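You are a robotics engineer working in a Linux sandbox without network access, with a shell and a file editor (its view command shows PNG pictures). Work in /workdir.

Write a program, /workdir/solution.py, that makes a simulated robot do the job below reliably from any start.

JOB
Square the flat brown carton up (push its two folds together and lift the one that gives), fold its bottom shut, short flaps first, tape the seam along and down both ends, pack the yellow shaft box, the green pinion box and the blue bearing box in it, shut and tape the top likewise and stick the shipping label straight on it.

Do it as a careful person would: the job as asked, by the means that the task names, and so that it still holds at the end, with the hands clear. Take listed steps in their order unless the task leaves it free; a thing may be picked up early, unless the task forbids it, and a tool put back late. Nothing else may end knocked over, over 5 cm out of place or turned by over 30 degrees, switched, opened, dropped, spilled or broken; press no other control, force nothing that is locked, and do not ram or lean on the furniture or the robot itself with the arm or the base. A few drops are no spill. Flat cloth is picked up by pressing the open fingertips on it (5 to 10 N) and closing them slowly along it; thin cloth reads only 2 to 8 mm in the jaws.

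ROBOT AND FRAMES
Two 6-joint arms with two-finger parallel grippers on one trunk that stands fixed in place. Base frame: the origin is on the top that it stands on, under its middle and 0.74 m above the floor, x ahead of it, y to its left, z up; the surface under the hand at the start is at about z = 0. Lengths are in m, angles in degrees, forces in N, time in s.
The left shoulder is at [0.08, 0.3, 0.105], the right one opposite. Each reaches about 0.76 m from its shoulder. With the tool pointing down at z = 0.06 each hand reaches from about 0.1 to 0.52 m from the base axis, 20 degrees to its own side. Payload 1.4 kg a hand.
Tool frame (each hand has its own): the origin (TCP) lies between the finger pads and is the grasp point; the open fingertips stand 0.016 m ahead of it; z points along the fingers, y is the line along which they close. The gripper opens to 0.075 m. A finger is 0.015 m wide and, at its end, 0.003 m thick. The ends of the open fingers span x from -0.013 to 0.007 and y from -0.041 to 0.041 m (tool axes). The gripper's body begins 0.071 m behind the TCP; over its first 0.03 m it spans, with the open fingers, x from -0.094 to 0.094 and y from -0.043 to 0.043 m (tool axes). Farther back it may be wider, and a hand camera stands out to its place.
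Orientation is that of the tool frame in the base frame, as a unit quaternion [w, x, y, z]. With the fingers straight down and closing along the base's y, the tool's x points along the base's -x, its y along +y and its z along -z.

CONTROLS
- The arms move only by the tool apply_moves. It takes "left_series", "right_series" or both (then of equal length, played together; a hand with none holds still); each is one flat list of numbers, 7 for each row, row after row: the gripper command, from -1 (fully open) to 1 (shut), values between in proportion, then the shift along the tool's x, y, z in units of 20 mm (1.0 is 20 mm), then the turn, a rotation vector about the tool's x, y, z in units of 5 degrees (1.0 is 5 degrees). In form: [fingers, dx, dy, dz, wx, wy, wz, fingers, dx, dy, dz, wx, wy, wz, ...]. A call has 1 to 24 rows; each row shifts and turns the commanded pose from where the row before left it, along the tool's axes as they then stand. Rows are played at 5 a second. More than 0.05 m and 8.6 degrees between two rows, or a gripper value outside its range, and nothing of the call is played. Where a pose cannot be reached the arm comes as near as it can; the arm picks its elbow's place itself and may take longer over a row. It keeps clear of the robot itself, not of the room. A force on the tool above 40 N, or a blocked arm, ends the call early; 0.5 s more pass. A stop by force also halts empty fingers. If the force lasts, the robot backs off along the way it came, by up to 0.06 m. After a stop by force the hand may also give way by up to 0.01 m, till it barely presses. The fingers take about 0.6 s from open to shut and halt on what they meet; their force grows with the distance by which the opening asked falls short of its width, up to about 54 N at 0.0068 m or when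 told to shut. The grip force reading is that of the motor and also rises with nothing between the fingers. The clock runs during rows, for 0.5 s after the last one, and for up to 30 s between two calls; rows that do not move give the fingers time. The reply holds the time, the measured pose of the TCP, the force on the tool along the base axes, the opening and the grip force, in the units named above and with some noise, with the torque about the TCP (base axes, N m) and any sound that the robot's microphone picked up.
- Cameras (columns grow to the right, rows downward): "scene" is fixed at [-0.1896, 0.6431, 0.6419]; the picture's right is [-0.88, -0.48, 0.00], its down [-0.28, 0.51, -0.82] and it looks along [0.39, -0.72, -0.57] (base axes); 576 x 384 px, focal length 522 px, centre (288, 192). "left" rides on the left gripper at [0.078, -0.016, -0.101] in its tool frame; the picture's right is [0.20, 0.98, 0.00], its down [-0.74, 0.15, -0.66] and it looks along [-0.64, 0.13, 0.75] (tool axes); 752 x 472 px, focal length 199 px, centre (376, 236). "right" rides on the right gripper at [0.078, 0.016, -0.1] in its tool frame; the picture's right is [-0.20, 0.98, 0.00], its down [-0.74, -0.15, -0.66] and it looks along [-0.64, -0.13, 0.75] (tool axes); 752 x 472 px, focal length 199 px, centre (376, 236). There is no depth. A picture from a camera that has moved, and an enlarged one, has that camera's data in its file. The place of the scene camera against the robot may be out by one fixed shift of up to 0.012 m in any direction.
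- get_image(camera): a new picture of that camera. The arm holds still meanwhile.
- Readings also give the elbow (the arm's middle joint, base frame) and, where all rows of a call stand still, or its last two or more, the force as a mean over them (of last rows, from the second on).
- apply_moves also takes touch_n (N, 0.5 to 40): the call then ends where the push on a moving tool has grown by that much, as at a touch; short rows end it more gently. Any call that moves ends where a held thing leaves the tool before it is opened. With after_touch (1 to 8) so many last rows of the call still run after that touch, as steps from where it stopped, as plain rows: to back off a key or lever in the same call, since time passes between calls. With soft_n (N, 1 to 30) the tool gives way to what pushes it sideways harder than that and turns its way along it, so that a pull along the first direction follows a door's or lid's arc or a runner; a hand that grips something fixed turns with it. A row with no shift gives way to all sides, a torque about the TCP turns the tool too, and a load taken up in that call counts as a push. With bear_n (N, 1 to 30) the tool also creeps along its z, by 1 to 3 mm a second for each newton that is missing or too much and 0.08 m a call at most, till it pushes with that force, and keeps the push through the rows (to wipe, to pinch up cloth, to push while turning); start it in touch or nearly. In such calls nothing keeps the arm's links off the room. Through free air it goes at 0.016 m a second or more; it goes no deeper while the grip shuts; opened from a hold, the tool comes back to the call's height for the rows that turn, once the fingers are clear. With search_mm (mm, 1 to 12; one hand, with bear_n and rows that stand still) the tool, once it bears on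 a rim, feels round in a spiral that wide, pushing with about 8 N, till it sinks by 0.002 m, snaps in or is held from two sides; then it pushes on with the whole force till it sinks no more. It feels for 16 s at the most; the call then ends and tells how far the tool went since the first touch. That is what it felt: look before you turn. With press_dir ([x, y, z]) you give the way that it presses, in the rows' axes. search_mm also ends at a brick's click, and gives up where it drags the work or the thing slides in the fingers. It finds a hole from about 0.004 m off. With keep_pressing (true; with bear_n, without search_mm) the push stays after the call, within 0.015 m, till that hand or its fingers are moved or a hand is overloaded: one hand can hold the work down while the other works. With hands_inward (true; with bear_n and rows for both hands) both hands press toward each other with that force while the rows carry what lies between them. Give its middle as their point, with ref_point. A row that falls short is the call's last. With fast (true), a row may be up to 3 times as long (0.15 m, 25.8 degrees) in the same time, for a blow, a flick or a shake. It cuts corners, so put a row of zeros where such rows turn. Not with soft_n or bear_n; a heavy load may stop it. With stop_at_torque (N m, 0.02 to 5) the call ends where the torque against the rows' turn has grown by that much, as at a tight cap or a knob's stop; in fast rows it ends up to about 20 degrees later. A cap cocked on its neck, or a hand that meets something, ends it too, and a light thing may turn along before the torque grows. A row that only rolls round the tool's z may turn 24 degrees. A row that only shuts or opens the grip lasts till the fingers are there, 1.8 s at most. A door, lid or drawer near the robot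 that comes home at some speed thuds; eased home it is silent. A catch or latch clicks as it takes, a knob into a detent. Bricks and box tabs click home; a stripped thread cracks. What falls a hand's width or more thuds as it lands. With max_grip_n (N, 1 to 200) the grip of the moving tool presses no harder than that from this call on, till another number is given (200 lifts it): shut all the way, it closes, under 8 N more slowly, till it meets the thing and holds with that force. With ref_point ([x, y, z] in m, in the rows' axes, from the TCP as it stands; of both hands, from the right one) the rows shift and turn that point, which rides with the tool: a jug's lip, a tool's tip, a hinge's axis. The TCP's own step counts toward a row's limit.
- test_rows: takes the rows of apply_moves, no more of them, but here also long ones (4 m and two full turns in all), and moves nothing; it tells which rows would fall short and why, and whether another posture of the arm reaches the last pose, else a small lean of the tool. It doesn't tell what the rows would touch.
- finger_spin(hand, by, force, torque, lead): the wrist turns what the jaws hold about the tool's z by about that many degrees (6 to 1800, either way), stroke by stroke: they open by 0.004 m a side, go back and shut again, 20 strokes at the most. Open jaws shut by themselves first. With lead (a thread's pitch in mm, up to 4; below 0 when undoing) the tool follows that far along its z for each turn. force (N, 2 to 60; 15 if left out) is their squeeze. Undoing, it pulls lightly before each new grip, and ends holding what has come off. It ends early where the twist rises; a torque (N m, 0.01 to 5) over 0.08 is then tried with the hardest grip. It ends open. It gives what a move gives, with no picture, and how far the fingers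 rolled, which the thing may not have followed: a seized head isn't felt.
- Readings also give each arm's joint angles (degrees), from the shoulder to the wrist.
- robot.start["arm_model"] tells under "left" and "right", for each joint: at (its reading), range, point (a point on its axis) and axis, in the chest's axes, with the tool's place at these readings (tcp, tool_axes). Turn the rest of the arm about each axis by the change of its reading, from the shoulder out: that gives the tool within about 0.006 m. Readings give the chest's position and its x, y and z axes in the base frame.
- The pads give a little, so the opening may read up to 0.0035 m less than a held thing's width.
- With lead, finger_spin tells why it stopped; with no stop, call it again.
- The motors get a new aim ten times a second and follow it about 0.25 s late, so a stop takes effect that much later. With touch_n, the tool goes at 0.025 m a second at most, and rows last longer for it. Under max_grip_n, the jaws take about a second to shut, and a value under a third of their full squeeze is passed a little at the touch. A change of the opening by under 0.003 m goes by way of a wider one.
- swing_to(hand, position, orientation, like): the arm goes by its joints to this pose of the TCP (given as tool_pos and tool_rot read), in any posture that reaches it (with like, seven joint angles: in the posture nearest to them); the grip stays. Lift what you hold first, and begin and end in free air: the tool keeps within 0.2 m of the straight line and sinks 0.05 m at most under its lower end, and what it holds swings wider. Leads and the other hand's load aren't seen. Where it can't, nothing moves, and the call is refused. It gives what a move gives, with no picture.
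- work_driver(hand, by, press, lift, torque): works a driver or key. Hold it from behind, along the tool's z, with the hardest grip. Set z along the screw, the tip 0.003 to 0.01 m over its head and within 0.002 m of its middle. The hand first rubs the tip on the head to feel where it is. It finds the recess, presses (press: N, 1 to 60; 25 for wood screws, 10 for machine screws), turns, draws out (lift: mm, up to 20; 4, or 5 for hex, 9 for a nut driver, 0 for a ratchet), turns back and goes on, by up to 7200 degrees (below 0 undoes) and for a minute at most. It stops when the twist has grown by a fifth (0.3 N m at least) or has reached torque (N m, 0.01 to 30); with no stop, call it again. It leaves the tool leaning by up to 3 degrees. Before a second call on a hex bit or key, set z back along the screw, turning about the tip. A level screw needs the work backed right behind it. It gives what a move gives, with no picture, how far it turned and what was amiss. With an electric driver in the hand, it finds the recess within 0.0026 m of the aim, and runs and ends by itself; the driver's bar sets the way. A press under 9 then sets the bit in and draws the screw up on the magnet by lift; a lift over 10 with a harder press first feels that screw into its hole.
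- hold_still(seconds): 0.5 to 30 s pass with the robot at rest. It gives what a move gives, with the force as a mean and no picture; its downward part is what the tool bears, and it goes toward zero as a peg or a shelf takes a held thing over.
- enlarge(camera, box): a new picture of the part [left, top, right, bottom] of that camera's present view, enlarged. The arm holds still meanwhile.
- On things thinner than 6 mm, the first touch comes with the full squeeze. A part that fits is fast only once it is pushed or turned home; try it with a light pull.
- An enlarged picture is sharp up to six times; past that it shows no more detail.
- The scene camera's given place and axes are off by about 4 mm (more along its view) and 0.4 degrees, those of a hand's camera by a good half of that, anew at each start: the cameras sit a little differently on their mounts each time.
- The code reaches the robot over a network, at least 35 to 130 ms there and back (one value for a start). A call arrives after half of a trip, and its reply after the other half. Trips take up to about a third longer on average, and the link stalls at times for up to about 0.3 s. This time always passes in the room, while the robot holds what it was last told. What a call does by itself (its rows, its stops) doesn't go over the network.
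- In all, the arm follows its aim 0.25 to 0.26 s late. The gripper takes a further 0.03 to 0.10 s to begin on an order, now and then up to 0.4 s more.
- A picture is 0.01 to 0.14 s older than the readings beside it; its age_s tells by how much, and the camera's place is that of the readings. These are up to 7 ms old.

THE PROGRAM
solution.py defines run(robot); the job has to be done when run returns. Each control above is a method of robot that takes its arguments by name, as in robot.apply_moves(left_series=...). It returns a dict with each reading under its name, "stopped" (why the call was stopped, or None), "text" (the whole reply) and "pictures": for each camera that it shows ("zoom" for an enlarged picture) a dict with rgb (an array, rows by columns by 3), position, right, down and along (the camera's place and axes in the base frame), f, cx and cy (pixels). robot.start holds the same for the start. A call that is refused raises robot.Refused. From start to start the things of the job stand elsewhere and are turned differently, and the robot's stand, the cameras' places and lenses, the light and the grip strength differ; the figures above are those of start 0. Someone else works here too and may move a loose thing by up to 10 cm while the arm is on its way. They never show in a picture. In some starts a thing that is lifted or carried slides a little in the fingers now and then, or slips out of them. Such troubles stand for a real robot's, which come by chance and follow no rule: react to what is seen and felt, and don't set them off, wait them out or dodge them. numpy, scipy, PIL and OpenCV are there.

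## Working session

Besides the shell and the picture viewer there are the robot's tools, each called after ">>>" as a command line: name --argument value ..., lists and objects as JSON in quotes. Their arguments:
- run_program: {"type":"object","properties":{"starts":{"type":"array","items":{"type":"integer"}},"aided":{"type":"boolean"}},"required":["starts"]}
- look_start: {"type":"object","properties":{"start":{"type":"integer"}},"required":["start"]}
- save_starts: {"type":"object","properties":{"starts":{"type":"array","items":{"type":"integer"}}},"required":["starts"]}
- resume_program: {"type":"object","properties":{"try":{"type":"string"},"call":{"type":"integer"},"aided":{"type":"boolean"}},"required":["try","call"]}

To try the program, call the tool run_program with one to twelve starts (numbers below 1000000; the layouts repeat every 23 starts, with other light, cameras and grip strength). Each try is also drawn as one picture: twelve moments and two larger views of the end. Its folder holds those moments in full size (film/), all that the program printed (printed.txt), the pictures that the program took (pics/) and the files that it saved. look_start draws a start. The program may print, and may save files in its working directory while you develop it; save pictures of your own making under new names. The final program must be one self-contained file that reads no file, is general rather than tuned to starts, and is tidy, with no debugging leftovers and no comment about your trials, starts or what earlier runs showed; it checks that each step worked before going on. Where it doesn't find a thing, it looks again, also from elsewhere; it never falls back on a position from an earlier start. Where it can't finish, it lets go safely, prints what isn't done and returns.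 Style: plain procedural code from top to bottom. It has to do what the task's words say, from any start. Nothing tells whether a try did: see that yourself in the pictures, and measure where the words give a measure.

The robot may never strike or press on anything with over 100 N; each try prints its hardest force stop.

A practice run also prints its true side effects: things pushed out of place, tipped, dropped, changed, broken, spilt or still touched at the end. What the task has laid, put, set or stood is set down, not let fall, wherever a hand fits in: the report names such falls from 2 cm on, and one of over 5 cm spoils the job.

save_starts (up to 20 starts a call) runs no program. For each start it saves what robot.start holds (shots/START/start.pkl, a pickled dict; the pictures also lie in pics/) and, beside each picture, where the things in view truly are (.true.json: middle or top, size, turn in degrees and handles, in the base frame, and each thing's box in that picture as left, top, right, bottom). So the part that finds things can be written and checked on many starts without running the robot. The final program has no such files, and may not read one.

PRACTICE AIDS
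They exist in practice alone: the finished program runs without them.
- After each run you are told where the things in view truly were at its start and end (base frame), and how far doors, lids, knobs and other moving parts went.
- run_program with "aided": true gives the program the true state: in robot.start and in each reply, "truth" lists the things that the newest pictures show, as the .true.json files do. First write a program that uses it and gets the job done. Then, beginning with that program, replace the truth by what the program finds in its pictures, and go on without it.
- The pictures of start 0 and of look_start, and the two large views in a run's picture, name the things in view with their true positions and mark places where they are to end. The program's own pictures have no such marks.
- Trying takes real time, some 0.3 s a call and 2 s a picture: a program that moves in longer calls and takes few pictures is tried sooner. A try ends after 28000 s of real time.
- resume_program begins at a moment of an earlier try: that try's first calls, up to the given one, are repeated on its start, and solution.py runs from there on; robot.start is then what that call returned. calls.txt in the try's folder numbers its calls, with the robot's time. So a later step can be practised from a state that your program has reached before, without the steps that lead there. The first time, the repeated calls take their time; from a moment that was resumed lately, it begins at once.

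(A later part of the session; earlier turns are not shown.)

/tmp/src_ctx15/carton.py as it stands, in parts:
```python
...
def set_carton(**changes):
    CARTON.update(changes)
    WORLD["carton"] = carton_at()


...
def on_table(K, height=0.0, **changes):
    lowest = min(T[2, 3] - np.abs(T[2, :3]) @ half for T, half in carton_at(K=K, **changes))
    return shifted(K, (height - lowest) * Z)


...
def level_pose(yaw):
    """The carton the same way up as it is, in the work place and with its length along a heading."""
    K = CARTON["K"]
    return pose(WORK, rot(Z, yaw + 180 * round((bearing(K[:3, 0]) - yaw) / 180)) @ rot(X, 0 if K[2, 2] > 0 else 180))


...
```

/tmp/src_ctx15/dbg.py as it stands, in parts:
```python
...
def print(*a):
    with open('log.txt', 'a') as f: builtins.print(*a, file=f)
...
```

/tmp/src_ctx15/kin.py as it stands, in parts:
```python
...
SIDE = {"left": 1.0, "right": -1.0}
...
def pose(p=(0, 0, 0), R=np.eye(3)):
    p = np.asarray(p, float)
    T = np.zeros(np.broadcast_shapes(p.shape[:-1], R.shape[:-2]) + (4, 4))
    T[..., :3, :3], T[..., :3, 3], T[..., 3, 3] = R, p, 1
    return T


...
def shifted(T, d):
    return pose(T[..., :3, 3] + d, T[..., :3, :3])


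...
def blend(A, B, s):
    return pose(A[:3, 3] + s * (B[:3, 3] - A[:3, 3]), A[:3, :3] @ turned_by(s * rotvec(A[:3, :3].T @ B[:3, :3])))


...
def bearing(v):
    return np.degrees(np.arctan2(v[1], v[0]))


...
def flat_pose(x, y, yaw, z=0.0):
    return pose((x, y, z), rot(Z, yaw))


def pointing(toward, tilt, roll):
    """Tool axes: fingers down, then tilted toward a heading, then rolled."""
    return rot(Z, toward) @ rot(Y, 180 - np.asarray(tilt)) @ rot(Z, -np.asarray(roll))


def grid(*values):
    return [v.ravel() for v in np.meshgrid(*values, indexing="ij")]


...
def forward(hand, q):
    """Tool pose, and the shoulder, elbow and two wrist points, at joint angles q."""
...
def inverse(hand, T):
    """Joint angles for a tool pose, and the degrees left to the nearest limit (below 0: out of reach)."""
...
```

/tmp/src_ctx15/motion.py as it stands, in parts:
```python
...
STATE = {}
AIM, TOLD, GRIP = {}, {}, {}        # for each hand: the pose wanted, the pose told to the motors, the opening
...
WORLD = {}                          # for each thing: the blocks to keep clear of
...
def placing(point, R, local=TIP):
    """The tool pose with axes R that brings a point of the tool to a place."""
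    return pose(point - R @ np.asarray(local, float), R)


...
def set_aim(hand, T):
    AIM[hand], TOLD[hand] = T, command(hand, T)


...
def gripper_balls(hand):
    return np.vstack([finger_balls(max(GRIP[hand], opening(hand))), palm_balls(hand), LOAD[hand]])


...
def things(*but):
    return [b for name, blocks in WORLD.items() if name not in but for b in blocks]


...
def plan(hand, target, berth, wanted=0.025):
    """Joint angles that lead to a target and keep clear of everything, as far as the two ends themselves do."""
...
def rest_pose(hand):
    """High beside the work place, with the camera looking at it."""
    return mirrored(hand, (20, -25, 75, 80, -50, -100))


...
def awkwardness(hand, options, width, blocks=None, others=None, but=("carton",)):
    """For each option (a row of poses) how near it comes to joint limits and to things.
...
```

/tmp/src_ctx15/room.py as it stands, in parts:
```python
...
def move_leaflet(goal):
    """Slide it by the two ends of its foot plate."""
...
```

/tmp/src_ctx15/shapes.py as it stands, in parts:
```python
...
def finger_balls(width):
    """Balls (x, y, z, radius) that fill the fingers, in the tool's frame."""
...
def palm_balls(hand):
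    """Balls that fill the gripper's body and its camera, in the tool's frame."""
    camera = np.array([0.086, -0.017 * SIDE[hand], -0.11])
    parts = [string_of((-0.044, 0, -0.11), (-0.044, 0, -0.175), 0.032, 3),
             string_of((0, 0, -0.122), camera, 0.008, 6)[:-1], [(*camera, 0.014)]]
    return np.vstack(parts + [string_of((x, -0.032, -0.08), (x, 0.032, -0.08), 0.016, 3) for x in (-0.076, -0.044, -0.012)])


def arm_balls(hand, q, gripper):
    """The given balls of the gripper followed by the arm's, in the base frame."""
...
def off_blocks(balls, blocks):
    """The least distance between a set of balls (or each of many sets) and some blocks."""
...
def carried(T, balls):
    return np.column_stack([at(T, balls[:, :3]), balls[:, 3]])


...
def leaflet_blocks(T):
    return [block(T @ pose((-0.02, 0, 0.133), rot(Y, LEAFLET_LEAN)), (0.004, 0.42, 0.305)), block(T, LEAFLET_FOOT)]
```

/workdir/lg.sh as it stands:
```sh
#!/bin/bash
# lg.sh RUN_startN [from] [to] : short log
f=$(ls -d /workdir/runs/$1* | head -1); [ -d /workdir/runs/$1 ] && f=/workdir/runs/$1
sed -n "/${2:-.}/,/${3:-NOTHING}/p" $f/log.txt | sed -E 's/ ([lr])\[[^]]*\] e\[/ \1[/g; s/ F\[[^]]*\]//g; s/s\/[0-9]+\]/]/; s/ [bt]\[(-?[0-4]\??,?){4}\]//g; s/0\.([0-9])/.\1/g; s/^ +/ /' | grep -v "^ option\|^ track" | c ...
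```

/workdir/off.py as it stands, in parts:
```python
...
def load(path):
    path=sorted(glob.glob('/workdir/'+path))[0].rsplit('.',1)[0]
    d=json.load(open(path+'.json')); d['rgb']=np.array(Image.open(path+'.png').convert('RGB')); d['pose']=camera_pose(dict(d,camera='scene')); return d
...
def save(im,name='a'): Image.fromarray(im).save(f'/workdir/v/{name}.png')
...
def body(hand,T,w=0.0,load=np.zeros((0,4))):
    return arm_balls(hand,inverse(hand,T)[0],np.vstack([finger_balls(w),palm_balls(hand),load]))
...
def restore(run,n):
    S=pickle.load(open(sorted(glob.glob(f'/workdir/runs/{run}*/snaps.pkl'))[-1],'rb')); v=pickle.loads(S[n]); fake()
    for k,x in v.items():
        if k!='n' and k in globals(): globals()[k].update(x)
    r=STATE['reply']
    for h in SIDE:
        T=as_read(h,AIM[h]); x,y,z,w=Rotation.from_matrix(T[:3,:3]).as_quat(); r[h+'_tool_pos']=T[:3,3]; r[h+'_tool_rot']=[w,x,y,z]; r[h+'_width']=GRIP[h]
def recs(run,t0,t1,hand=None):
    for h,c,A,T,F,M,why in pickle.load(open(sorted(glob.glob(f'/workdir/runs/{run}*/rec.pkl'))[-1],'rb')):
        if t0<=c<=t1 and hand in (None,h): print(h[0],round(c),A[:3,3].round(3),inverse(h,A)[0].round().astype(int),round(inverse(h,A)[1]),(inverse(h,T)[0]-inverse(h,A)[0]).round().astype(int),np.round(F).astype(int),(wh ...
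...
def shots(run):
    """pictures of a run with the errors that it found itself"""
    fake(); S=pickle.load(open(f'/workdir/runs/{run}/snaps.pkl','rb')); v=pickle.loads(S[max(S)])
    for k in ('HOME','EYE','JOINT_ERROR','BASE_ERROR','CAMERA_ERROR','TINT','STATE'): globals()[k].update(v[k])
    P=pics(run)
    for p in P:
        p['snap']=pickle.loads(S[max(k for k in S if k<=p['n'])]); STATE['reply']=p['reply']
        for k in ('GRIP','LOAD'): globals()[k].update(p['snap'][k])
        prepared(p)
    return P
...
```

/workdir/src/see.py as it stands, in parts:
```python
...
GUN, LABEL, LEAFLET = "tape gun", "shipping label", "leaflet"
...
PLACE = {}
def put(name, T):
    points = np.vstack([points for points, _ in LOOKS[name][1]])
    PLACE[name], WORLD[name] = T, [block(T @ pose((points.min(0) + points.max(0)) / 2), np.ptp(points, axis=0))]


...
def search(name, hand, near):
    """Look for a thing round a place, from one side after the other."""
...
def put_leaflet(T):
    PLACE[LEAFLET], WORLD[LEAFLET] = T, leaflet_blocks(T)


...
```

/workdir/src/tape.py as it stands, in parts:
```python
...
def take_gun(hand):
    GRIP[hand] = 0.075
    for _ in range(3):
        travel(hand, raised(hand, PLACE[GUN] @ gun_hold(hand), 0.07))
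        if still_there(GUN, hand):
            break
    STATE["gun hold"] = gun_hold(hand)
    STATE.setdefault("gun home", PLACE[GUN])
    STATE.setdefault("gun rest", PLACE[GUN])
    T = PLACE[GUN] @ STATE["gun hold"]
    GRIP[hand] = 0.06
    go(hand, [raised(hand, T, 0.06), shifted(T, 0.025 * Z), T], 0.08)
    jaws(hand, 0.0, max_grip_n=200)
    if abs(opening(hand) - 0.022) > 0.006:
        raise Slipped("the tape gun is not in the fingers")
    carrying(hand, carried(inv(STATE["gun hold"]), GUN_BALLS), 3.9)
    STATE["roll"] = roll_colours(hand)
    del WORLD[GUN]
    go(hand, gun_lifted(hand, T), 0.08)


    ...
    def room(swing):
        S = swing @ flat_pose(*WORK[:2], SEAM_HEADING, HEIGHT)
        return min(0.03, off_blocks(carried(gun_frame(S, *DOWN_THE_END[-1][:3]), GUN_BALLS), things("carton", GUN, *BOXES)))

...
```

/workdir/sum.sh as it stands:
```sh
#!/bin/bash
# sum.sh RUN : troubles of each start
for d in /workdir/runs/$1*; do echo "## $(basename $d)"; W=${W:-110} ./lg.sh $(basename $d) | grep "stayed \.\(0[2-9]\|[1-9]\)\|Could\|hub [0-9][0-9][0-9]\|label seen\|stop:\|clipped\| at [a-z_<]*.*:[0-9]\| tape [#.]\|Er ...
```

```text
truly, at the start (base frame, m): flat brown carton middle [0.235, 0.155, 0.002], turned 90.0 degrees; yellow shaft box middle [0.077, -0.152, 0.017], turned -17.0 degrees; flat brown carton inside top [0.28, 0.155, 0.089], turned 90.0 degrees; green pinion box middle [0.214, -0.155, 0.015], turned -161.0 degrees; blue bearing box middle [0.182, -0.001, 0.01], turned -172.0 degrees; shipping label middle [0.092, 0.55, 0.075], turned 90.0 degrees; flat brown carton back bottom flap middle [0.329, 0.325, 0.012], turned to 0.0 degrees (shut 90.0, open 0.0); flat brown carton front bottom flap middle [0.329, 0.155, 0.002],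 turned to 0.0 degrees (shut 90.0, open 0.0); flat brown carton back wall middle [0.235, 0.325, 0.012], turned to 178.0 degrees (shut 90.0, open 0.0); flat brown carton left bottom flap middle [0.325, 0.12, 0.009], turned to 0.0 degrees (shut 90.0, open 0.0); flat brown carton left wall middle [0.235, 0.12, 0.009], turned to 2.0 degrees (shut 90.0, open 0.0); flat brown carton back top flap middle [0.141, 0.325, 0.012], turned to 0.0 degrees (shut 90.0, open 0.0); flat brown carton front top flap middle [0.141, 0.155, 0.002], turned to 0.0 degrees (shut 90.0, open 0.0); flat brown carton left top flap middle [0.145, 0.12, 0.009], turned to 0.0 degrees (shut 90.0, open 0.0); red tape gun middle [0.28, 0.636, 0.029], turned -82.0 degrees; label feeder middle [0.059, 0.55, 0.038], turned 90.0 degrees
truly, at the end (base frame, m): flat brown carton middle [0.282, -0.075, 0.052], turned -155.0 degrees; shipping label middle [0.252, -0.044, 0.105], turned -63.0 degrees; flat brown carton front top flap middle [0.264, -0.035, 0.103], turned to 90.2 degrees (shut 90.0, open 0.0); flat brown carton left top flap middle [0.315, 0.035, 0.099], turned to 90.0 degrees (shut 90.0, open 0.0); flat brown carton back top flap middle [0.222, 0.041, 0.103], turned to 90.0 degrees (shut 90.0, open 0.0); flat brown carton right top flap middle [0.171, -0.029, 0.099], turned to 90.0 degrees (shut 90.0, open 0.0); flat brown carton back wall middle [0.203, 0.08, 0.052], turned to 92.3 degrees (shut 90.0, open 0.0); flat brown carton left wall middle [0.353, 0.054, 0.052], turned to 87.7 degrees (shut 90.0, open 0.0)
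truly, parts that move: flat brown carton back bottom flap turns from 90 (shut) to 0 (open) degrees: 0 at the start, 0 to 90.3 on the way, 90 at the end; flat brown carton front bottom flap turns from 90 (shut) to 0 (open) degrees: 0 at the start, 0 to 90.3 on the way, 90 at the end; flat brown carton back wall turns from 90 (shut) to 0 (open) degrees: 178 at the start, 45 to 178 on the way, 92.3 at the end; flat brown carton left bottom flap turns from 90 (shut) to 0 (open) degrees: 0 at the start, 0 to 147.9 on the way, 89.8 at the end; flat brown carton left wall turns from 90 (shut) to 0 (open) degrees: 2 at the start, 2 to 135 on the way, 87.7 at the end; flat brown carton back top flap turns from 90 (shut) to 0 (open) degrees: 0 at the start, -1.7 to 90.3 on the way, 90 at the end; flat brown carton front top flap turns from 90 (shut) to 0 (open) degrees: 0 at the start, 0 to 90.3 on the way, 90.2 at the end; flat brown carton left top flap turns from 90 (shut) to 0 (open) degrees: 0 at the start, 0 to 125.7 on the way, 90 at the end

start 216: the program ran to its end; ended at 858 s after 535 calls; force stops 0; side effects: none; picture: runs/083_start216/film.png
truly, at the start (base frame, m): flat brown carton middle [0.235, 0.205, 0.002], turned 90.0 degrees; yellow shaft box middle [0.38, -0.093, 0.017], turned 98.0 degrees; flat brown carton inside top [0.28, 0.205, 0.089], turned 90.0 degrees; green pinion box middle [0.285, -0.07, 0.015], turned 102.0 degrees; blue bearing box middle [0.175, 0.026, 0.01], turned 40.0 degrees; shipping label middle [0.092, 0.6, 0.075], turned 90.0 degrees; flat brown carton back bottom flap middle [0.329, 0.375, 0.012], turned to 0.0 degrees (shut 90.0, open 0.0); flat brown carton front bottom flap middle [0.329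, 0.205, 0.002], turned to 0.0 degrees (shut 90.0, open 0.0); flat brown carton left bottom flap middle [0.325, 0.17, 0.009], turned to 0.0 degrees (shut 90.0, open 0.0); flat brown carton back wall middle [0.235, 0.375, 0.012], turned to 178.0 degrees (shut 90.0, open 0.0); flat brown carton left wall middle [0.235, 0.17, 0.009], turned to 2.0 degrees (shut 90.0, open 0.0); flat brown carton back top flap middle [0.141, 0.375, 0.012], turned to 0.0 degrees (shut 90.0, open 0.0); flat brown carton front top flap middle [0.141, 0.205, 0.002], turned to 0.0 degrees (shut 90.0, open 0.0); flat brown carton left top flap middle [0.145, 0.17, 0.009], turned to 0.0 degrees (shut 90.0, open 0.0); red tape gun middle [0.28, 0.686, 0.029], turned -82.0 degrees
truly, at the end (base frame, m): flat brown carton middle [0.277, -0.08, 0.052], turned -155.0 degrees; shipping label middle [0.249, -0.042, 0.105], turned -64.0 degrees; flat brown carton front top flap middle [0.259, -0.041, 0.103], turned to 90.2 degrees (shut 90.0, open 0.0); flat brown carton left top flap middle [0.31, 0.029, 0.099], turned to 89.9 degrees (shut 90.0, open 0.0); flat brown carton back top flap middle [0.217, 0.036, 0.103], turned to 90.0 degrees (shut 90.0, open 0.0); flat brown carton right top flap middle [0.166, -0.034, 0.099], turned to 89.9 degrees (shut 90.0, open 0.0); flat brown carton back wall middle [0.199, 0.075, 0.052], turned to 92.0 degrees (shut 90.0, open 0.0); flat brown carton left wall middle [0.349, 0.049, 0.052], turned to 88.0 degrees (shut 90.0, open 0.0)
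truly, parts that move: flat brown carton back bottom flap turns from 90 (shut) to 0 (open) degrees: 0 at the start, 0 to 90.3 on the way, 90 at the end; flat brown carton front bottom flap turns from 90 (shut) to 0 (open) degrees: 0 at the start, 0 to 90.3 on the way, 90 at the end; flat brown carton left bottom flap turns from 90 (shut) to 0 (open) degrees: 0 at the start, 0 to 153.4 on the way, 89.7 at the end; flat brown carton back wall turns from 90 (shut) to 0 (open) degrees: 178 at the start, 45 to 178 on the way, 92 at the end; flat brown carton left wall turns from 90 (shut) to 0 (open) degrees: 2 at the start, 2 to 135 on the way, 88 at the end; flat brown carton back top flap turns from 90 (shut) to 0 (open) degrees: 0 at the start, -1.5 to 90.3 on the way, 90 at the end; flat brown carton front top flap turns from 90 (shut) to 0 (open) degrees: 0 at the start, 0 to 90.3 on the way, 90.2 at the end; flat brown carton left top flap turns from 90 (shut) to 0 (open) degrees: 0 at the start, 0 to 126.1 on the way, 89.9 at the end
```

```bash
cd /workdir; C=450 W=90 ./sum.sh 083; grep -h "holder" runs/083_*/log.txt | tr -d '\n' | sed 's/holder//g; s/ \+/ /g; s/\.//g'
```

```text
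## 083_start164
stop: (left hand): the arm was blocked;tape #+.#+;stop: (right hand): the held thing left the tool;hub 242 3429 3938 418;stop: (left hand): the arm was blocked;tape #+.#######;label seen .0 7946;Done.;

## 083_start166
2  stop: (left hand): the arm was blocked;tape #+;stop: (left hand): the arm was blocked;2  stop: (right hand): the arm was blocked (hand on something outside); the;tape #+;Could not stick the label on: the carton can't be made out.;at stick_label:2294 see_carton:1340;Could not stick the label on: the left hand has no room.;at stick_label:2277 take_label:2230 best_option:715;label seen .0 7863;Done.;

## 083_start175
tape #+;tape #+.#######;label seen .0 7751;Done.;

## 083_start203
stop: aside -.011;2  tape #+;label seen .0 7601;Done.;

## 083_start204
tape #+.#+;tape #+;label seen -3.2 7716;Done.;

## 083_start207
tape #+;stayed .028 1321;stayed .026 1427;tape #+;stop: (right hand): the force on the tool passed its limit at 41 N (the ;label seen 1.1 8125;Done.;

## 083_start208
tape #+;2  stop: (right hand): the held thing left the tool;tape #+;label seen -1.0 7687;Done.;

## 083_start209
TEXT 153 left hand out of reach, approached as far as the arm can: row 5 (row 5: the arm ;stop: left hand out of reach, approached as far as the arm can: row 5 (row 5: the arm wou;tape #+;stayed .034 2141;stayed .030 2305;tape #+;label seen .0 7856;stop: (right hand): the force on the tool passed its limit at 40 N (the ;stop: (right hand): the force on the tool passed its limit at 41 N (the ;stop: (right hand): the force on the tool passed its li

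## 083_start211
hub 180 3178 2808 1376;stop: aside -.011;tape #+.#+.#######;tape #+.#+;label seen -2.4 7099;Done.;

## 083_start213
tape #+.#+.#######;stayed .025 4970;stayed .022 4089;tape #+;label seen .0 7757;Done.;

## 083_start215
TEXT 107 right hand out of reach, approached as far as the arm can: row 2 (row 2: the arm;stop: right hand out of reach, approached as far as the arm can: row 2 (row 2: the arm wo;stop: (right hand): the held thing left the tool;TEXT 138 right hand out of reach, approached as far as the arm can: row 5 (row 5: the arm;stop: right hand out of reach, approached as far as the arm can: row 5 (row 5: the arm wo;tape #+.#######;stop: (left hand): the he

## 083_start216
tape #+.#######;tape #+;label seen .0 7902;Done.;

 [-3 3 -2] [-3 -0 -5] [-2 0 -1] [-1 -4 -3] [-3 5 -4] [-2 -1 -7] [ 1 3 -1] [-3 -3 -4] [-4 3 1] [-5 -4 -6] [-8 1 0] [-7 -4 -3] [-1 -0 4] [-3 -5 -5] [-3 -1 1] [-4 -6 -3] [-5 1 -1] [-1 -7 -5] [-5 -0 -0] [-3 -9 -3] [-3 5 -3] [-2 -2 -7] [-4 4 -2] [-3 -0 -4] [-14 -0 -1] [-7 -4 -3] [ 0 -0 1] [ 0 -3 -1] [-0 3 -1] [ 3 0 -5] [-3 -1 -1] [-2 -1 -3] [-9 4 -3] [-5 -3 -7] [-11 0 -2] [-9 -5 -4] [-1 -2 1] [-3 -7 -5] [-4 -3 1] [-3 -7 -3] [1 2 1] [ 1 -2 -4] [-4 3 -1] [-2 -3 -2] [-2 3 0] [-4 -2 -5] [-5 1 -0] [-6 -2 -3]
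```

```bash
cd /workdir && W=120 ./lg.sh 083_start209 "stick the label on" | grep -v "^#" | sed -n '8,60p' | uniq -c | cut -c6-; echo; W=120 ./lg.sh 083_start207 "stick the label on" | grep -B6 -A5 "passed its"; python3 -c "
from PIL import Image
im=Image.open('runs/083_start209/film.png'); im.crop((0,400,1280,1000)).save('v/a.png')"
```

```text
 1  carton .80 c90 err [3 5 1] [0 0 1] c1.5
 1 [1042] brought: | K[.22 .193 .052] yaw73 up+z~0 c88 b[90?,90?,90?,90?] t[90,90,90,90]
 1  hand over [ .24 -.08] -150 1.17
 1  saw tape gun left [.44  .168] .83 err [0 1] .5
 1  saw tape gun left [ .069 -.138] .85 err [2 3] .0
 1  saw tape gun right [ .07  -.136] .90 err [3 5] -.1
 1  saw tape gun right [ .22  -.424] .86 err [-2 -1] -.2
 1  saw leaflet 3 [ .517 -.149] .00 err [8 8] .3
 1  pair 679 19 cost .14 1.60 room .277
 1  stop: stopped in row 9 (right hand): the force on the tool passed its limit at 40 N (the readings are from after the st
 1  stop: stopped in row 1 (right hand): the force on the tool passed its limit at 41 N (the readings are from after the st
 1  stop: stopped in row 1 (right hand): the force on the tool passed its limit at 43 N (the readings are from after the st
 1 Could not put things back: the right arm met something on its way.
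 1  at put_things_back:2358 move_leaflet:2308 slide_flat:1781 travel:645
 1 == call 673: trouble
 2  carton .85 c92 err [1 1 1] [0 0 1] c3.5
 1  carton .80 c92 err [1 1 1] [0 0 1] c3.5
 1  saw leaflet 3 [ .539 -.149] .00 err [8 9] .5
 1  pair 679 19 cost .14 1.60 room .277
 1  stop: stopped in row 9 (right hand): the force on the tool passed its limit at 40 N (the readings are from after the st
 1  stop: stopped in row 2 (right hand): the force on the tool passed its limit at 46 N (the readings are from after the st
 1  stop: stopped in row 2 (right hand): the force on the tool passed its limit at 45 N (the readings are from after the st
 1 Could not put things back: the right arm met something on its way.
 1  at put_things_back:2358 move_leaflet:2308 slide_flat:1781 travel:645
 1 == call 699: trouble
 1  carton .85 c92 err [2 1 1] [0 0 1] c3.5
 1  carton .85 c90 err [3 2 1] [0 0 1] c1.9
 1  carton .80 c90 err [3 2 1] [0 0 1] c1.9
 1  saw leaflet 3 [ .541 -.149] .00 err [8 8] .1
 1  pair 679 19 cost .14 1.60 room .277
 1  stop: stopped in row 9 (right hand): the force on the tool passed its limit at 41 N (the readings are from after the st
 1  stop: stopped in row 2 (right hand): the force on the tool passed its limit at 52 N (the readings are from after the st
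 1  stop: stopped in row 2 (right hand): the force on the tool passed its limit at 57 N (the readings are from after the st
 1 Could not put things back: the right arm met something on its way.
 1  at put_things_back:2358 move_leaflet:2308 slide_flat:1781 travel:645
 1 == call 725: trouble
 1 Not done: put things back
 1 == call 725: end
```

View /workdir/v/a.png

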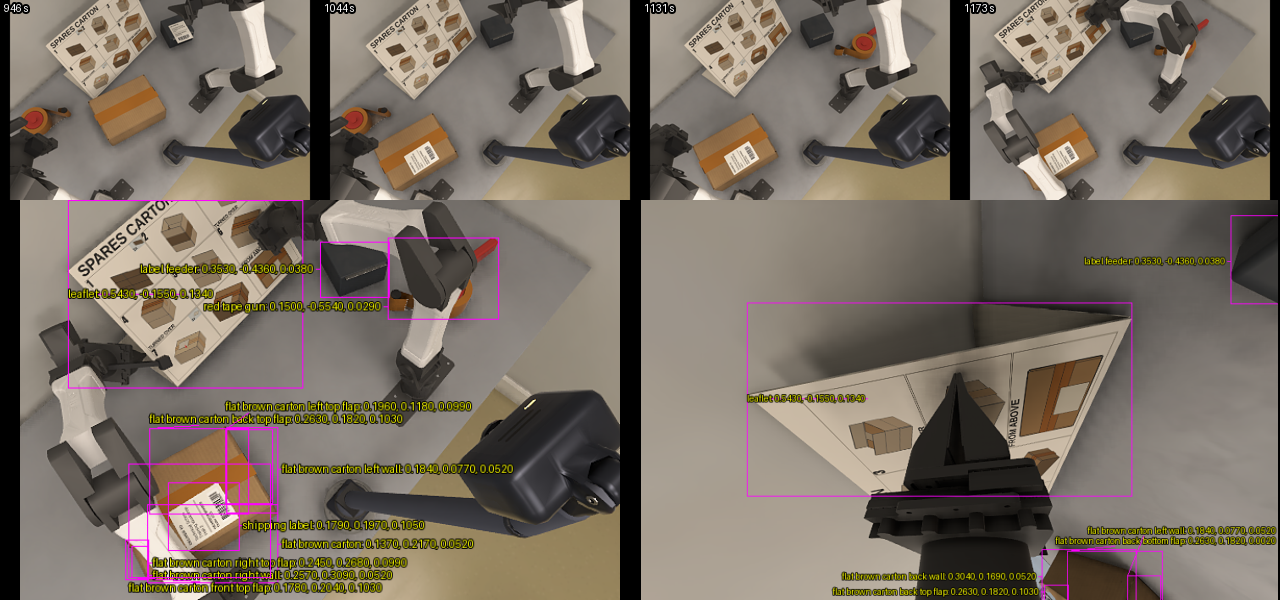

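```bash
cd /workdir && W=130 ./lg.sh 083_start207 | grep -B5 -A4 "passed its" | cut -c1-130; cat > /tmp/a.py <<'EOF'
exec(open('/workdir/off.py').read())
restore('083_start209',699); print({k:len(v) for k,v in WORLD.items()}, PLACE[LEAFLET][:3,3], STATE['edge'][:3,3])
recs('083_start209',1135,1175,'right')
o=best_pair
def best_pair(*a):
    t=o(*a); h='right'; set_aim(h,forward(h,rest_pose(h))[0]); GRIP[h]=0; STATE['reply']['right_width']=0
    print(t[h][0][:3,3]); c=plan(h,inverse(h,t[h][0])[0],0); print(c.round())
    for a,b in zip(c,c[1:]):
        for q in np.linspace(a,b,9):
            B=arm_balls(h,q,gripper_balls(h)); print(forward(h,q)[0][:3,3].round(3),round(off_blocks(B,WORLD[LEAFLET]),3),round(off_blocks(B[:-3],things()),3))
    raise SystemExit
move_leaflet(STATE['homes'][LEAFLET])
EOF
python3 /tmp/a.py; sed -n '718,726p' runs/083_start209/calls.txt
```

```text
 carton .96 c92 err [3 1 1] [0 0 1] c3.3
 carton .90 c92 err [3 1 1] [0 0 1] c3.3
[831] brought: | K[.243 -.001 .052] yaw69 up+z~0 c89 b[90?,90?,90?,90?] t[90,90,90,90]
 saw shipping label right [ .225 -.469] .88 err [2 3] -.5
 pinch -25 39 1 1.08
 stop: stopped in row 1 (right hand): the force on the tool passed its limit at 41 N (the readings are from after the stop); the c
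 label lifted (array([-457.,  -90.,    8.]), 12, 48, [.076, .152])  .0002
 settle right .012 2.1
 swing right None [0.    .112]
 label above (array([ 0., 39., 58.]), 1, 36, [.135, .193])  .0002
{'room': 2, 'leaflet': 2, 'shipping label': 1, 'carton': 12, 'tape gun': 1} [ 0.5388 -0.1493  0.    ] [0.6416 0.     0.    ]
r 1141 [ 0.503 -0.346  0.119] [ -5   6 114  18  11  98] 20 [0 0 0 0 0 0] [-2  0  1] stopped in row 9 (right hand):
r 1142 [ 0.503 -0.345  0.118] [ -3   6 115  16   5  96] 22 [0 0 0 0 0 0] [-3  0  1] stopped in row 2 (right hand):
r 1144 [ 0.506 -0.345  0.122] [ -3   7 114  17   5  96] 22 [0 0 0 0 0 0] [-6  0  1] stopped in row 2 (right hand):
r 1144 [ 0.506 -0.345  0.122] [ -3   7 114  17   5  96] 22 [0 0 0 0 0 0] [-3  0  2] 
r 1147 [ 0.489 -0.346  0.16 ] [ -3   1 111  25   5  96] 22 [ 0  1  1 -3  0  0] [ 0  0 -1] 
r 1152 [ 0.294 -0.277  0.42 ] [-20 -25  75  80  50 100] 3 [-1 -2  5 -4  1  0] [1 0 2] 
r 1154 [ 0.294 -0.277  0.42 ] [-20 -25  75  80  50 100] 3 [-1 -3  5 -4  2  0] [ 0  1 -1] 
r 1158 [ 0.294 -0.277  0.42 ] [-20 -25  75  80  50 100] 3 [-1 -3  5 -4  2  0] [0 0 1] 
r 1163 [ 0.294 -0.277  0.42 ] [-20 -25  75  80  50 100] 3 [-1 -2  5 -4  2  0] [0 1 0] 
r 1171 [ 0.523 -0.345  0.139] [ -3   7 114  12   5  97] 21 [0 0 0 0 0 0] [-2  1  0] stopped in row 9 (right hand):
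r 1172 [ 0.521 -0.344  0.139] [ -2   7 113  13   4  96] 22 [0 0 0 0 0 0] [-3  1  1] stopped in row 2 (right hand):
r 1173 [ 0.528 -0.345  0.138] [ -2   8 113  11   4  96] 22 [0 0 0 0 0 0] [-14   0   1] stopped in row 2 (right hand):
   pair 679 19 cost 0.14 1.60 room 0.277
[ 0.5303 -0.3425  0.0443]
[[-20. -25.  75.  80.  50. 100.]
 [ -4.   9. 118.  13.   6.  98.]
 [ -3.  20. 115.   6.   6.  97.]]
[ 0.294 -0.277  0.42 ] 0.332 0.043
[ 0.341 -0.298  0.39 ] 0.279 0.058
[ 0.383 -0.315  0.354] 0.226 0.072
[ 0.419 -0.327  0.313] 0.176 0.084
[ 0.45  -0.336  0.269] 0.128 0.097
[ 0.473 -0.342  0.223] 0.086 0.086
[ 0.489 -0.345  0.175] 0.048 0.048
[ 0.498 -0.346  0.128] 0.018 0.018
[ 0.498 -0.346  0.083] -0.004 -0.004
[ 0.498 -0.346  0.083] -0.004 -0.004
[ 0.503 -0.346  0.078] -0.004 -0.004
[ 0.507 -0.345  0.074] -0.003 -0.003
[ 0.511 -0.345  0.069] -0.007 -0.007
[ 0.515 -0.345  0.064] -0.005 -0.005
[ 0.519 -0.344  0.059] -0.009 -0.009
[ 0.523 -0.344  0.054] -0.008 -0.008
[ 0.527 -0.343  0.049] -0.01 -0.01
[ 0.53  -0.343  0.044] -0.009 -0.009
718 1163.9 s hold_still
719 1164.0 s get_image
720 1164.2 s get_image
721 1164.3 s get_image
722 1168.0 s apply_moves
723 1170.6 s apply_moves
724 1171.7 s apply_moves
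725 1172.9 s apply_moves
```

```bash
cd /workdir && for r in $(grep -l "saw leaflet" runs/0[78]*/log.txt); do echo -n "$r: "; grep -A1 "saw leaflet" $r | grep "pair" | sed 's/ *pair//; s/room.*//' | tr '\n' ';'; echo; done | cut -c6-; cat > /tmp/a.py <<'EOF'
exec(open('/workdir/off.py').read())
restore('083_start209',699); put_leaflet(flat_pose(.517,-.149,bearing(PLACE[LEAFLET][:3,0])))
def best_pair(options,width,blocks,extra,but):
    k, toward, tilt, roll = grid(range(3), np.arange(0, 360, 20), (10, 20, 30, 40), (-90, -45, 0, 45, 90))
    for h in SIDE:
        c=awkwardness(h,options[h],width,blocks,but=but)+extra[h]; m,room=STATE['why']; n=0
        for i in np.argsort(c)[:300]:
            B=body(h,options[h][i]); bd=min(off_blocks(B[j],blocks[j][:1]) for j in range(7))
            if n<3 or (bd>0 and n<9):
                n+=1; print(h,i,k[i],toward[i],tilt[i],roll[i],c[i].round(2),m[i].round(),round(room.get(i,9),3),'board',round(bd,3),{nm:round(off_blocks(B[:,:-3],WORLD[nm]).min(),3) for nm in ('room',LABEL)})
    raise SystemExit
move_leaflet(STATE['homes'][LEAFLET])
EOF
python3 /tmp/a.py | sed 's/np.float64//g'; grep -v '^$' src/label.py
```

```text
070_start23/log.txt: 
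070_start25/log.txt: 
070_start35/log.txt: 
071_start46/log.txt:  679 435 cost 0.44 0.28 ;
071_start48/log.txt:  679 776 cost 0.14 1.01 ;
071_start58/log.txt:  679 415 cost 0.14 0.59 ;
073_start69/log.txt: 
073_start71/log.txt:  679 776 cost 0.14 1.44 ;
073_start81/log.txt:  679 415 cost 0.14 0.50 ;
074_start92/log.txt:  679 435 cost 0.14 0.25 ;
079_start115/log.txt:  679 435 cost 0.15 0.21 ;
079_start117/log.txt:  679 776 cost 0.14 1.49 ;
079_start127/log.txt:  679 415 cost 0.14 0.50 ;
082_start161/log.txt:  679 435 cost 0.14 0.40 ;
082_start163/log.txt:  679 776 cost 0.14 1.29 ;
082_start173/log.txt: 
083_start207/log.txt:  679 435 cost 0.15 0.28 ;
083_start209/log.txt:  679 19 cost 0.14 1.60 ; 679 19 cost 0.14 1.60 ; 679 19 cost 0.14 1.60 ;
left 679 1 300 40 90 0.14 48.0 0.019 board 0.015 {'room': (0.033), 'shipping label': (0.387)}
left 674 1 300 30 90 0.36 38.0 0.009 board 0.009 {'room': (0.025), 'shipping label': (0.376)}
left 699 1 320 40 90 0.51 36.0 0.007 board 0.003 {'room': (0.077), 'shipping label': (0.352)}
left 694 1 320 30 90 0.59 36.0 0.004 board 0.004 {'room': (0.063), 'shipping label': (0.348)}
left 299 0 280 40 90 0.64 31.0 0.005 board 0.001 {'room': (0.026), 'shipping label': (0.412)}
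left 1058 2 320 40 45 0.82 60.0 0.002 board 0.002 {'room': (0.022), 'shipping label': (0.394)}
left 653 1 280 30 45 0.96 18.0 0.001 board 0.001 {'room': (0.003), 'shipping label': (0.43)}
left 1038 2 300 40 45 1.05 39.0 -0.0 board 0.027 {'room': (0.002), 'shipping label': (0.443)}
left 658 1 280 40 45 1.09 24.0 -0.0 board 0.006 {'room': (0.002), 'shipping label': (0.436)}
right 19 0 0 40 90 1.6 18.0 -0.003 board -0.012 {'room': (0.086), 'shipping label': (-0.001)}
right 411 1 40 30 -45 1.7 21.0 -0.005 board -0.006 {'room': (-0.001), 'shipping label': (0.008)}
right 356 0 340 40 -45 2.1 21.0 -0.006 board -0.01 {'room': (0.078), 'shipping label': (0.007)}
right 410 1 40 30 -90 14.2 25.0 -0.024 board 0.004 {'room': (0.009), 'shipping label': (-0.022)}
right 776 2 40 40 -45 17.43 14.0 -0.026 board 0.002 {'room': (-0.024), 'shipping label': (0.007)}
right 415 1 40 40 -90 28.07 31.0 -0.038 board 0.003 {'room': (0.025), 'shipping label': (-0.036)}
# ---------------------------------------------------------------- the label
PINCH = np.array([-0.037, -0.003, 0.0])
def labeller():
    return nearer_hand(PLACE[LABEL][:3, 3])
def label_frame():
    """Where the label is to lie: on the long flap that is farther from the feeder."""
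    return seam_frame() @ pose(-(0.04 * SIDE[labeller()] + 0.005) * Y)
def laying_way():
    """Poses of the label's pinched end: down on to the flap with the free end first, then back off it."""
    places = ((-0.029, 0.08), (-0.029, 0.055), (-0.034, 0.043), (-0.041, 0.028), (-0.045, 0.01), (-0.055, 0.015), (-0.085, 0.024))
    return label_frame() @ pose([(x, 0, z) for x, z in places], rot(Y, 27))
def take_label():
    """Pinch the end that stands out from the feeder. Returns the tool's pose against that end."""
    hand = labeller()
    GRIP[hand] = 0.03
    search(LABEL, hand, PLACE[LABEL][:3, 3])
    askew, slope, side = grid(np.arange(-55, 56, 5), np.arange(15, 46, 6), (1, -1))
    holds = placing(np.zeros(3), frame(heading(askew), np.outer(side, Z)))
    pinches = PLACE[LABEL] @ pose(PINCH, rot(Y, slope)) @ holds
    extra = awkwardness(hand, laying_way()[::2] @ holds[:, None], 0.01, [carton_at()] * 4) + (askew / 90) ** 2 + (slope / 50) ** 4
    before, T = best_option(hand, np.stack([pinches @ pose(-0.035 * Z), pinches], 1), 0.03, extra=extra, but=[LABEL])
    held = holds[np.argmin(np.abs(pinches - T).sum((1, 2)))]
    k = np.argmin(np.abs(pinches - T).sum((1, 2))); print("   pinch", askew[k], slope[k], side[k], extra[k].round(2))  # DBG
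    travel(hand, before)
    go(hand, T, 0.04)
    jaws(hand, 0.0, max_grip_n=200)
    out = -PLACE[LABEL][:3, 0]
    go(hand, [raised(hand, shifted(T, d * out), height) for d, height in ((0.02, 0.02), (0.03, 0.04), (0.04, 0.08))], 0.03)
    carrying(hand, carried(inv(held), np.vstack([string_of((0, y, 0), (0.08, y, -0.015), 0.012, 4) for y in (-0.028, 0.028)])))
    lab("lifted")  # DBG
    return held
def press_label(x, y):
    """Press the free hand's fingertips on a place of the label. Returns the way back."""
    hand = OTHER[labeller()]
    toward, tilt = grid(np.arange(70, 111, 10), np.arange(10, 41, 5))
    options = label_frame() @ touching(np.array([x, y, 0]), pointing(-SIDE[hand] * toward, tilt, 0), -Z, 0.03)
    high, low = best_option(hand, np.stack([shifted(options, 0.03 * Z), options], 1), 0.03, [carton_at()] * 2, [body_now(OTHER[hand])] * 2)
    GRIP[hand] = 0.03
    travel(hand, high)
    go(hand, [low, pressing(hand, low, (at(low, TIP), -8 * Z))], 0.05)
    pause(1)
    lab("pressed")  # DBG
    return [low, high]
def check_label():
    """Make sure that the whole label lies on the top, square with the carton."""
    hand, S = OTHER[labeller()], seam_frame()
    picture = look(hand, at(S, (0, 0.06 * SIDE[hand], 0.2)), label_frame()[:3, 3])
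    x, y = np.meshgrid(np.arange(-0.11, 0.11, 0.001), SIDE[hand] * np.arange(-0.07, 0.085, 0.001))
    top = sampled(picture, at(S, np.stack([x, y, 0 * x], -1)))
    paper = cv2.morphologyEx(np.uint8(top["colours"] & BROWN == 0) & top["seen"], cv2.MORPH_OPEN, np.ones((15, 15)))
    angle = cv2.minAreaRect(cv2.findNonZero(paper))[2] if paper.any() else 0
    print("   label seen", round(wrap(angle, 90), 1), paper.sum())  # DBG
    if paper.sum() * 0.001 ** 2 < 0.7 * LABEL_SIZE[0] * LABEL_SIZE[1] or abs(wrap(angle, 90)) > 8:
        raise Trouble("the label does not lie straight on the carton")
def stick_label():
    """Lay its free end on a flap, lower the rest, and press it on with the other hand before letting go."""
    hand, presser = labeller(), OTHER[labeller()]
    try:
        if not len(LOAD[hand]):
            if hand != TAPER:
                bring(level_pose(70))
            STATE["label hold"] = take_label()
        way = laying_way() @ STATE["label hold"]
        travel(hand, way[0])
        carton_stayed()
        lab("above")  # DBG
        go(hand, way[1:5], 0.03)
    except Slipped:
        carrying(hand)
        raise
    carrying(hand)
    back = press_label(0.018, 0)
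    jaws(hand, 0.01)
    go(hand, way[5:], 0.03)
    travel(hand, rest_pose(hand))
    go(presser, back, 0.05)
    for aside in (-0.02, 0.02):
        go(presser, press_label(-0.018, aside), 0.05)
    see_carton()
    lab("end")  # DBG
    check_label()
```

```bash
cd /workdir && cat > /tmp/a.py <<'EOF'
exec(open('/workdir/off.py').read())
for run in ('083_start209','082_start163','079_start117','079_start127','083_start207'):
    S=pickle.load(open(f'runs/{run}/snaps.pkl','rb')); L=open(f'runs/{run}/log.txt').read()
    n=int(re.search(r'call (\d+): stick the label',L)[1]); restore(run,n); set_carton(K=on_table(shifted(level_pose(75), (-0.03, 0.2, 0)))); put(GUN,STATE['gun home'])
    start,goal=PLACE[LEAFLET],STATE['homes'][LEAFLET]; h='right'
    path = np.array([blend(start, goal, s) for s in (0, 0, 0.25, 0.5, 0.75, 1, 1)])
    x, toward, tilt, roll = grid((-0.02,0.0,0.02,0.04,0.06), np.arange(-20, 101, 10), (10, 20, 30, 40,50,60), np.arange(-135,136,15))
    T=placing(np.column_stack([x,0*x-(0.21-0.022),0*x+0.002]),pointing(toward,tilt,roll))
    g=np.vstack([finger_balls(0),palm_balls(h)])
    bd=off_blocks(np.array([carried(U,g) for U in T]),leaflet_blocks(pose())[:1]); ok=np.nonzero(bd>0.004)[0]
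    o=shifted(path@T[ok][:,None],np.outer((0.03, 0, 0, 0, 0, 0, 0.03), Z))
    c=np.concatenate([awkwardness(h,o[i:i+600],0.0,[leaflet_blocks(U) for U in path],but=('carton',LEAFLET)) for i in range(0,len(o),600)])
    print(run,len(ok),start[:2,3],[(x[ok[i]].item(),toward[ok[i]].item(),tilt[ok[i]].item(),roll[ok[i]].item(),round(c[i].item(),2),round(bd[ok[i]].item(),3)) for i in np.argsort(c)[:4]])
EOF
time python3 /tmp/a.py;  python3 - <<'EOF'
exec(open('/workdir/off.py').read())
recs('083_start207',838,856,'right')
EOF
```

```text
083_start209 1452 [ 0.5173 -0.1487] [(0.04, 30, 40, -45, 0.88, 0.006), (0.04, 40, 40, -45, 0.91, 0.014), (0.04, 40, 40, -30, 0.93, 0.01), (0.02, 50, 30, -60, 0.97, 0.016)]
082_start163 1452 [ 0.5138 -0.1571] [(0.06, 40, 40, -30, 1.18, 0.007), (0.02, 50, 30, -45, 1.23, 0.008), (0.0, 60, 20, -75, 1.42, 0.007), (0.04, 30, 40, -45, 1.49, 0.006)]
079_start117 1452 [ 0.5132 -0.1673] [(0.04, 30, 40, -45, 0.85, 0.006), (0.04, 40, 40, -45, 0.97, 0.014), (0.02, 40, 30, -60, 1.05, 0.01), (0.02, 50, 30, -60, 1.08, 0.016)]
079_start127 1452 [ 0.5119 -0.2066] [(0.0, 50, 40, -120, 0.18, 0.019), (0.02, 50, 50, -90, 0.18, 0.024), (0.04, 50, 50, -75, 0.2, 0.018), (0.02, 40, 40, -105, 0.23, 0.014)]
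083_start207 1452 [ 0.5168 -0.1535] [(0.04, 50, 40, -60, 0.2, 0.016), (0.04, 50, 50, -75, 0.23, 0.018), (0.04, 50, 50, -90, 0.26, 0.013), (0.02, 60, 40, -90, 0.26, 0.022)]
r 840 [ 0.157 -0.436  0.103] [-108  -56  155   52   49  -17] 12 [ 0  1  0  1 -1  1] [ 0 -1  1] 
r 842 [ 0.179 -0.455  0.083] [-93 -55 161  33  41 -34] 14 [0 0 0 1 0 1] [ 0  3 -2] 
r 843 [ 0.18  -0.457  0.097] [-94 -56 159  34  42 -35] 16 [0 0 0 0 0 0] [-3  1  5] stopped in row 1 (right hand):
r 846 [ 0.14  -0.448  0.163] [-115  -45  138   66   52   -7] 17 [ 1 -1  2 -1 -2 -1] [0 1 0] 
r 855 [ 0.191 -0.024  0.192] [ 71 -44 146  15 -26 -91] 27 [0 0 0 0 1 0] [0 2 3] 
real	0m2.752s
user	0m1.479s
sys	0m0.431s
```

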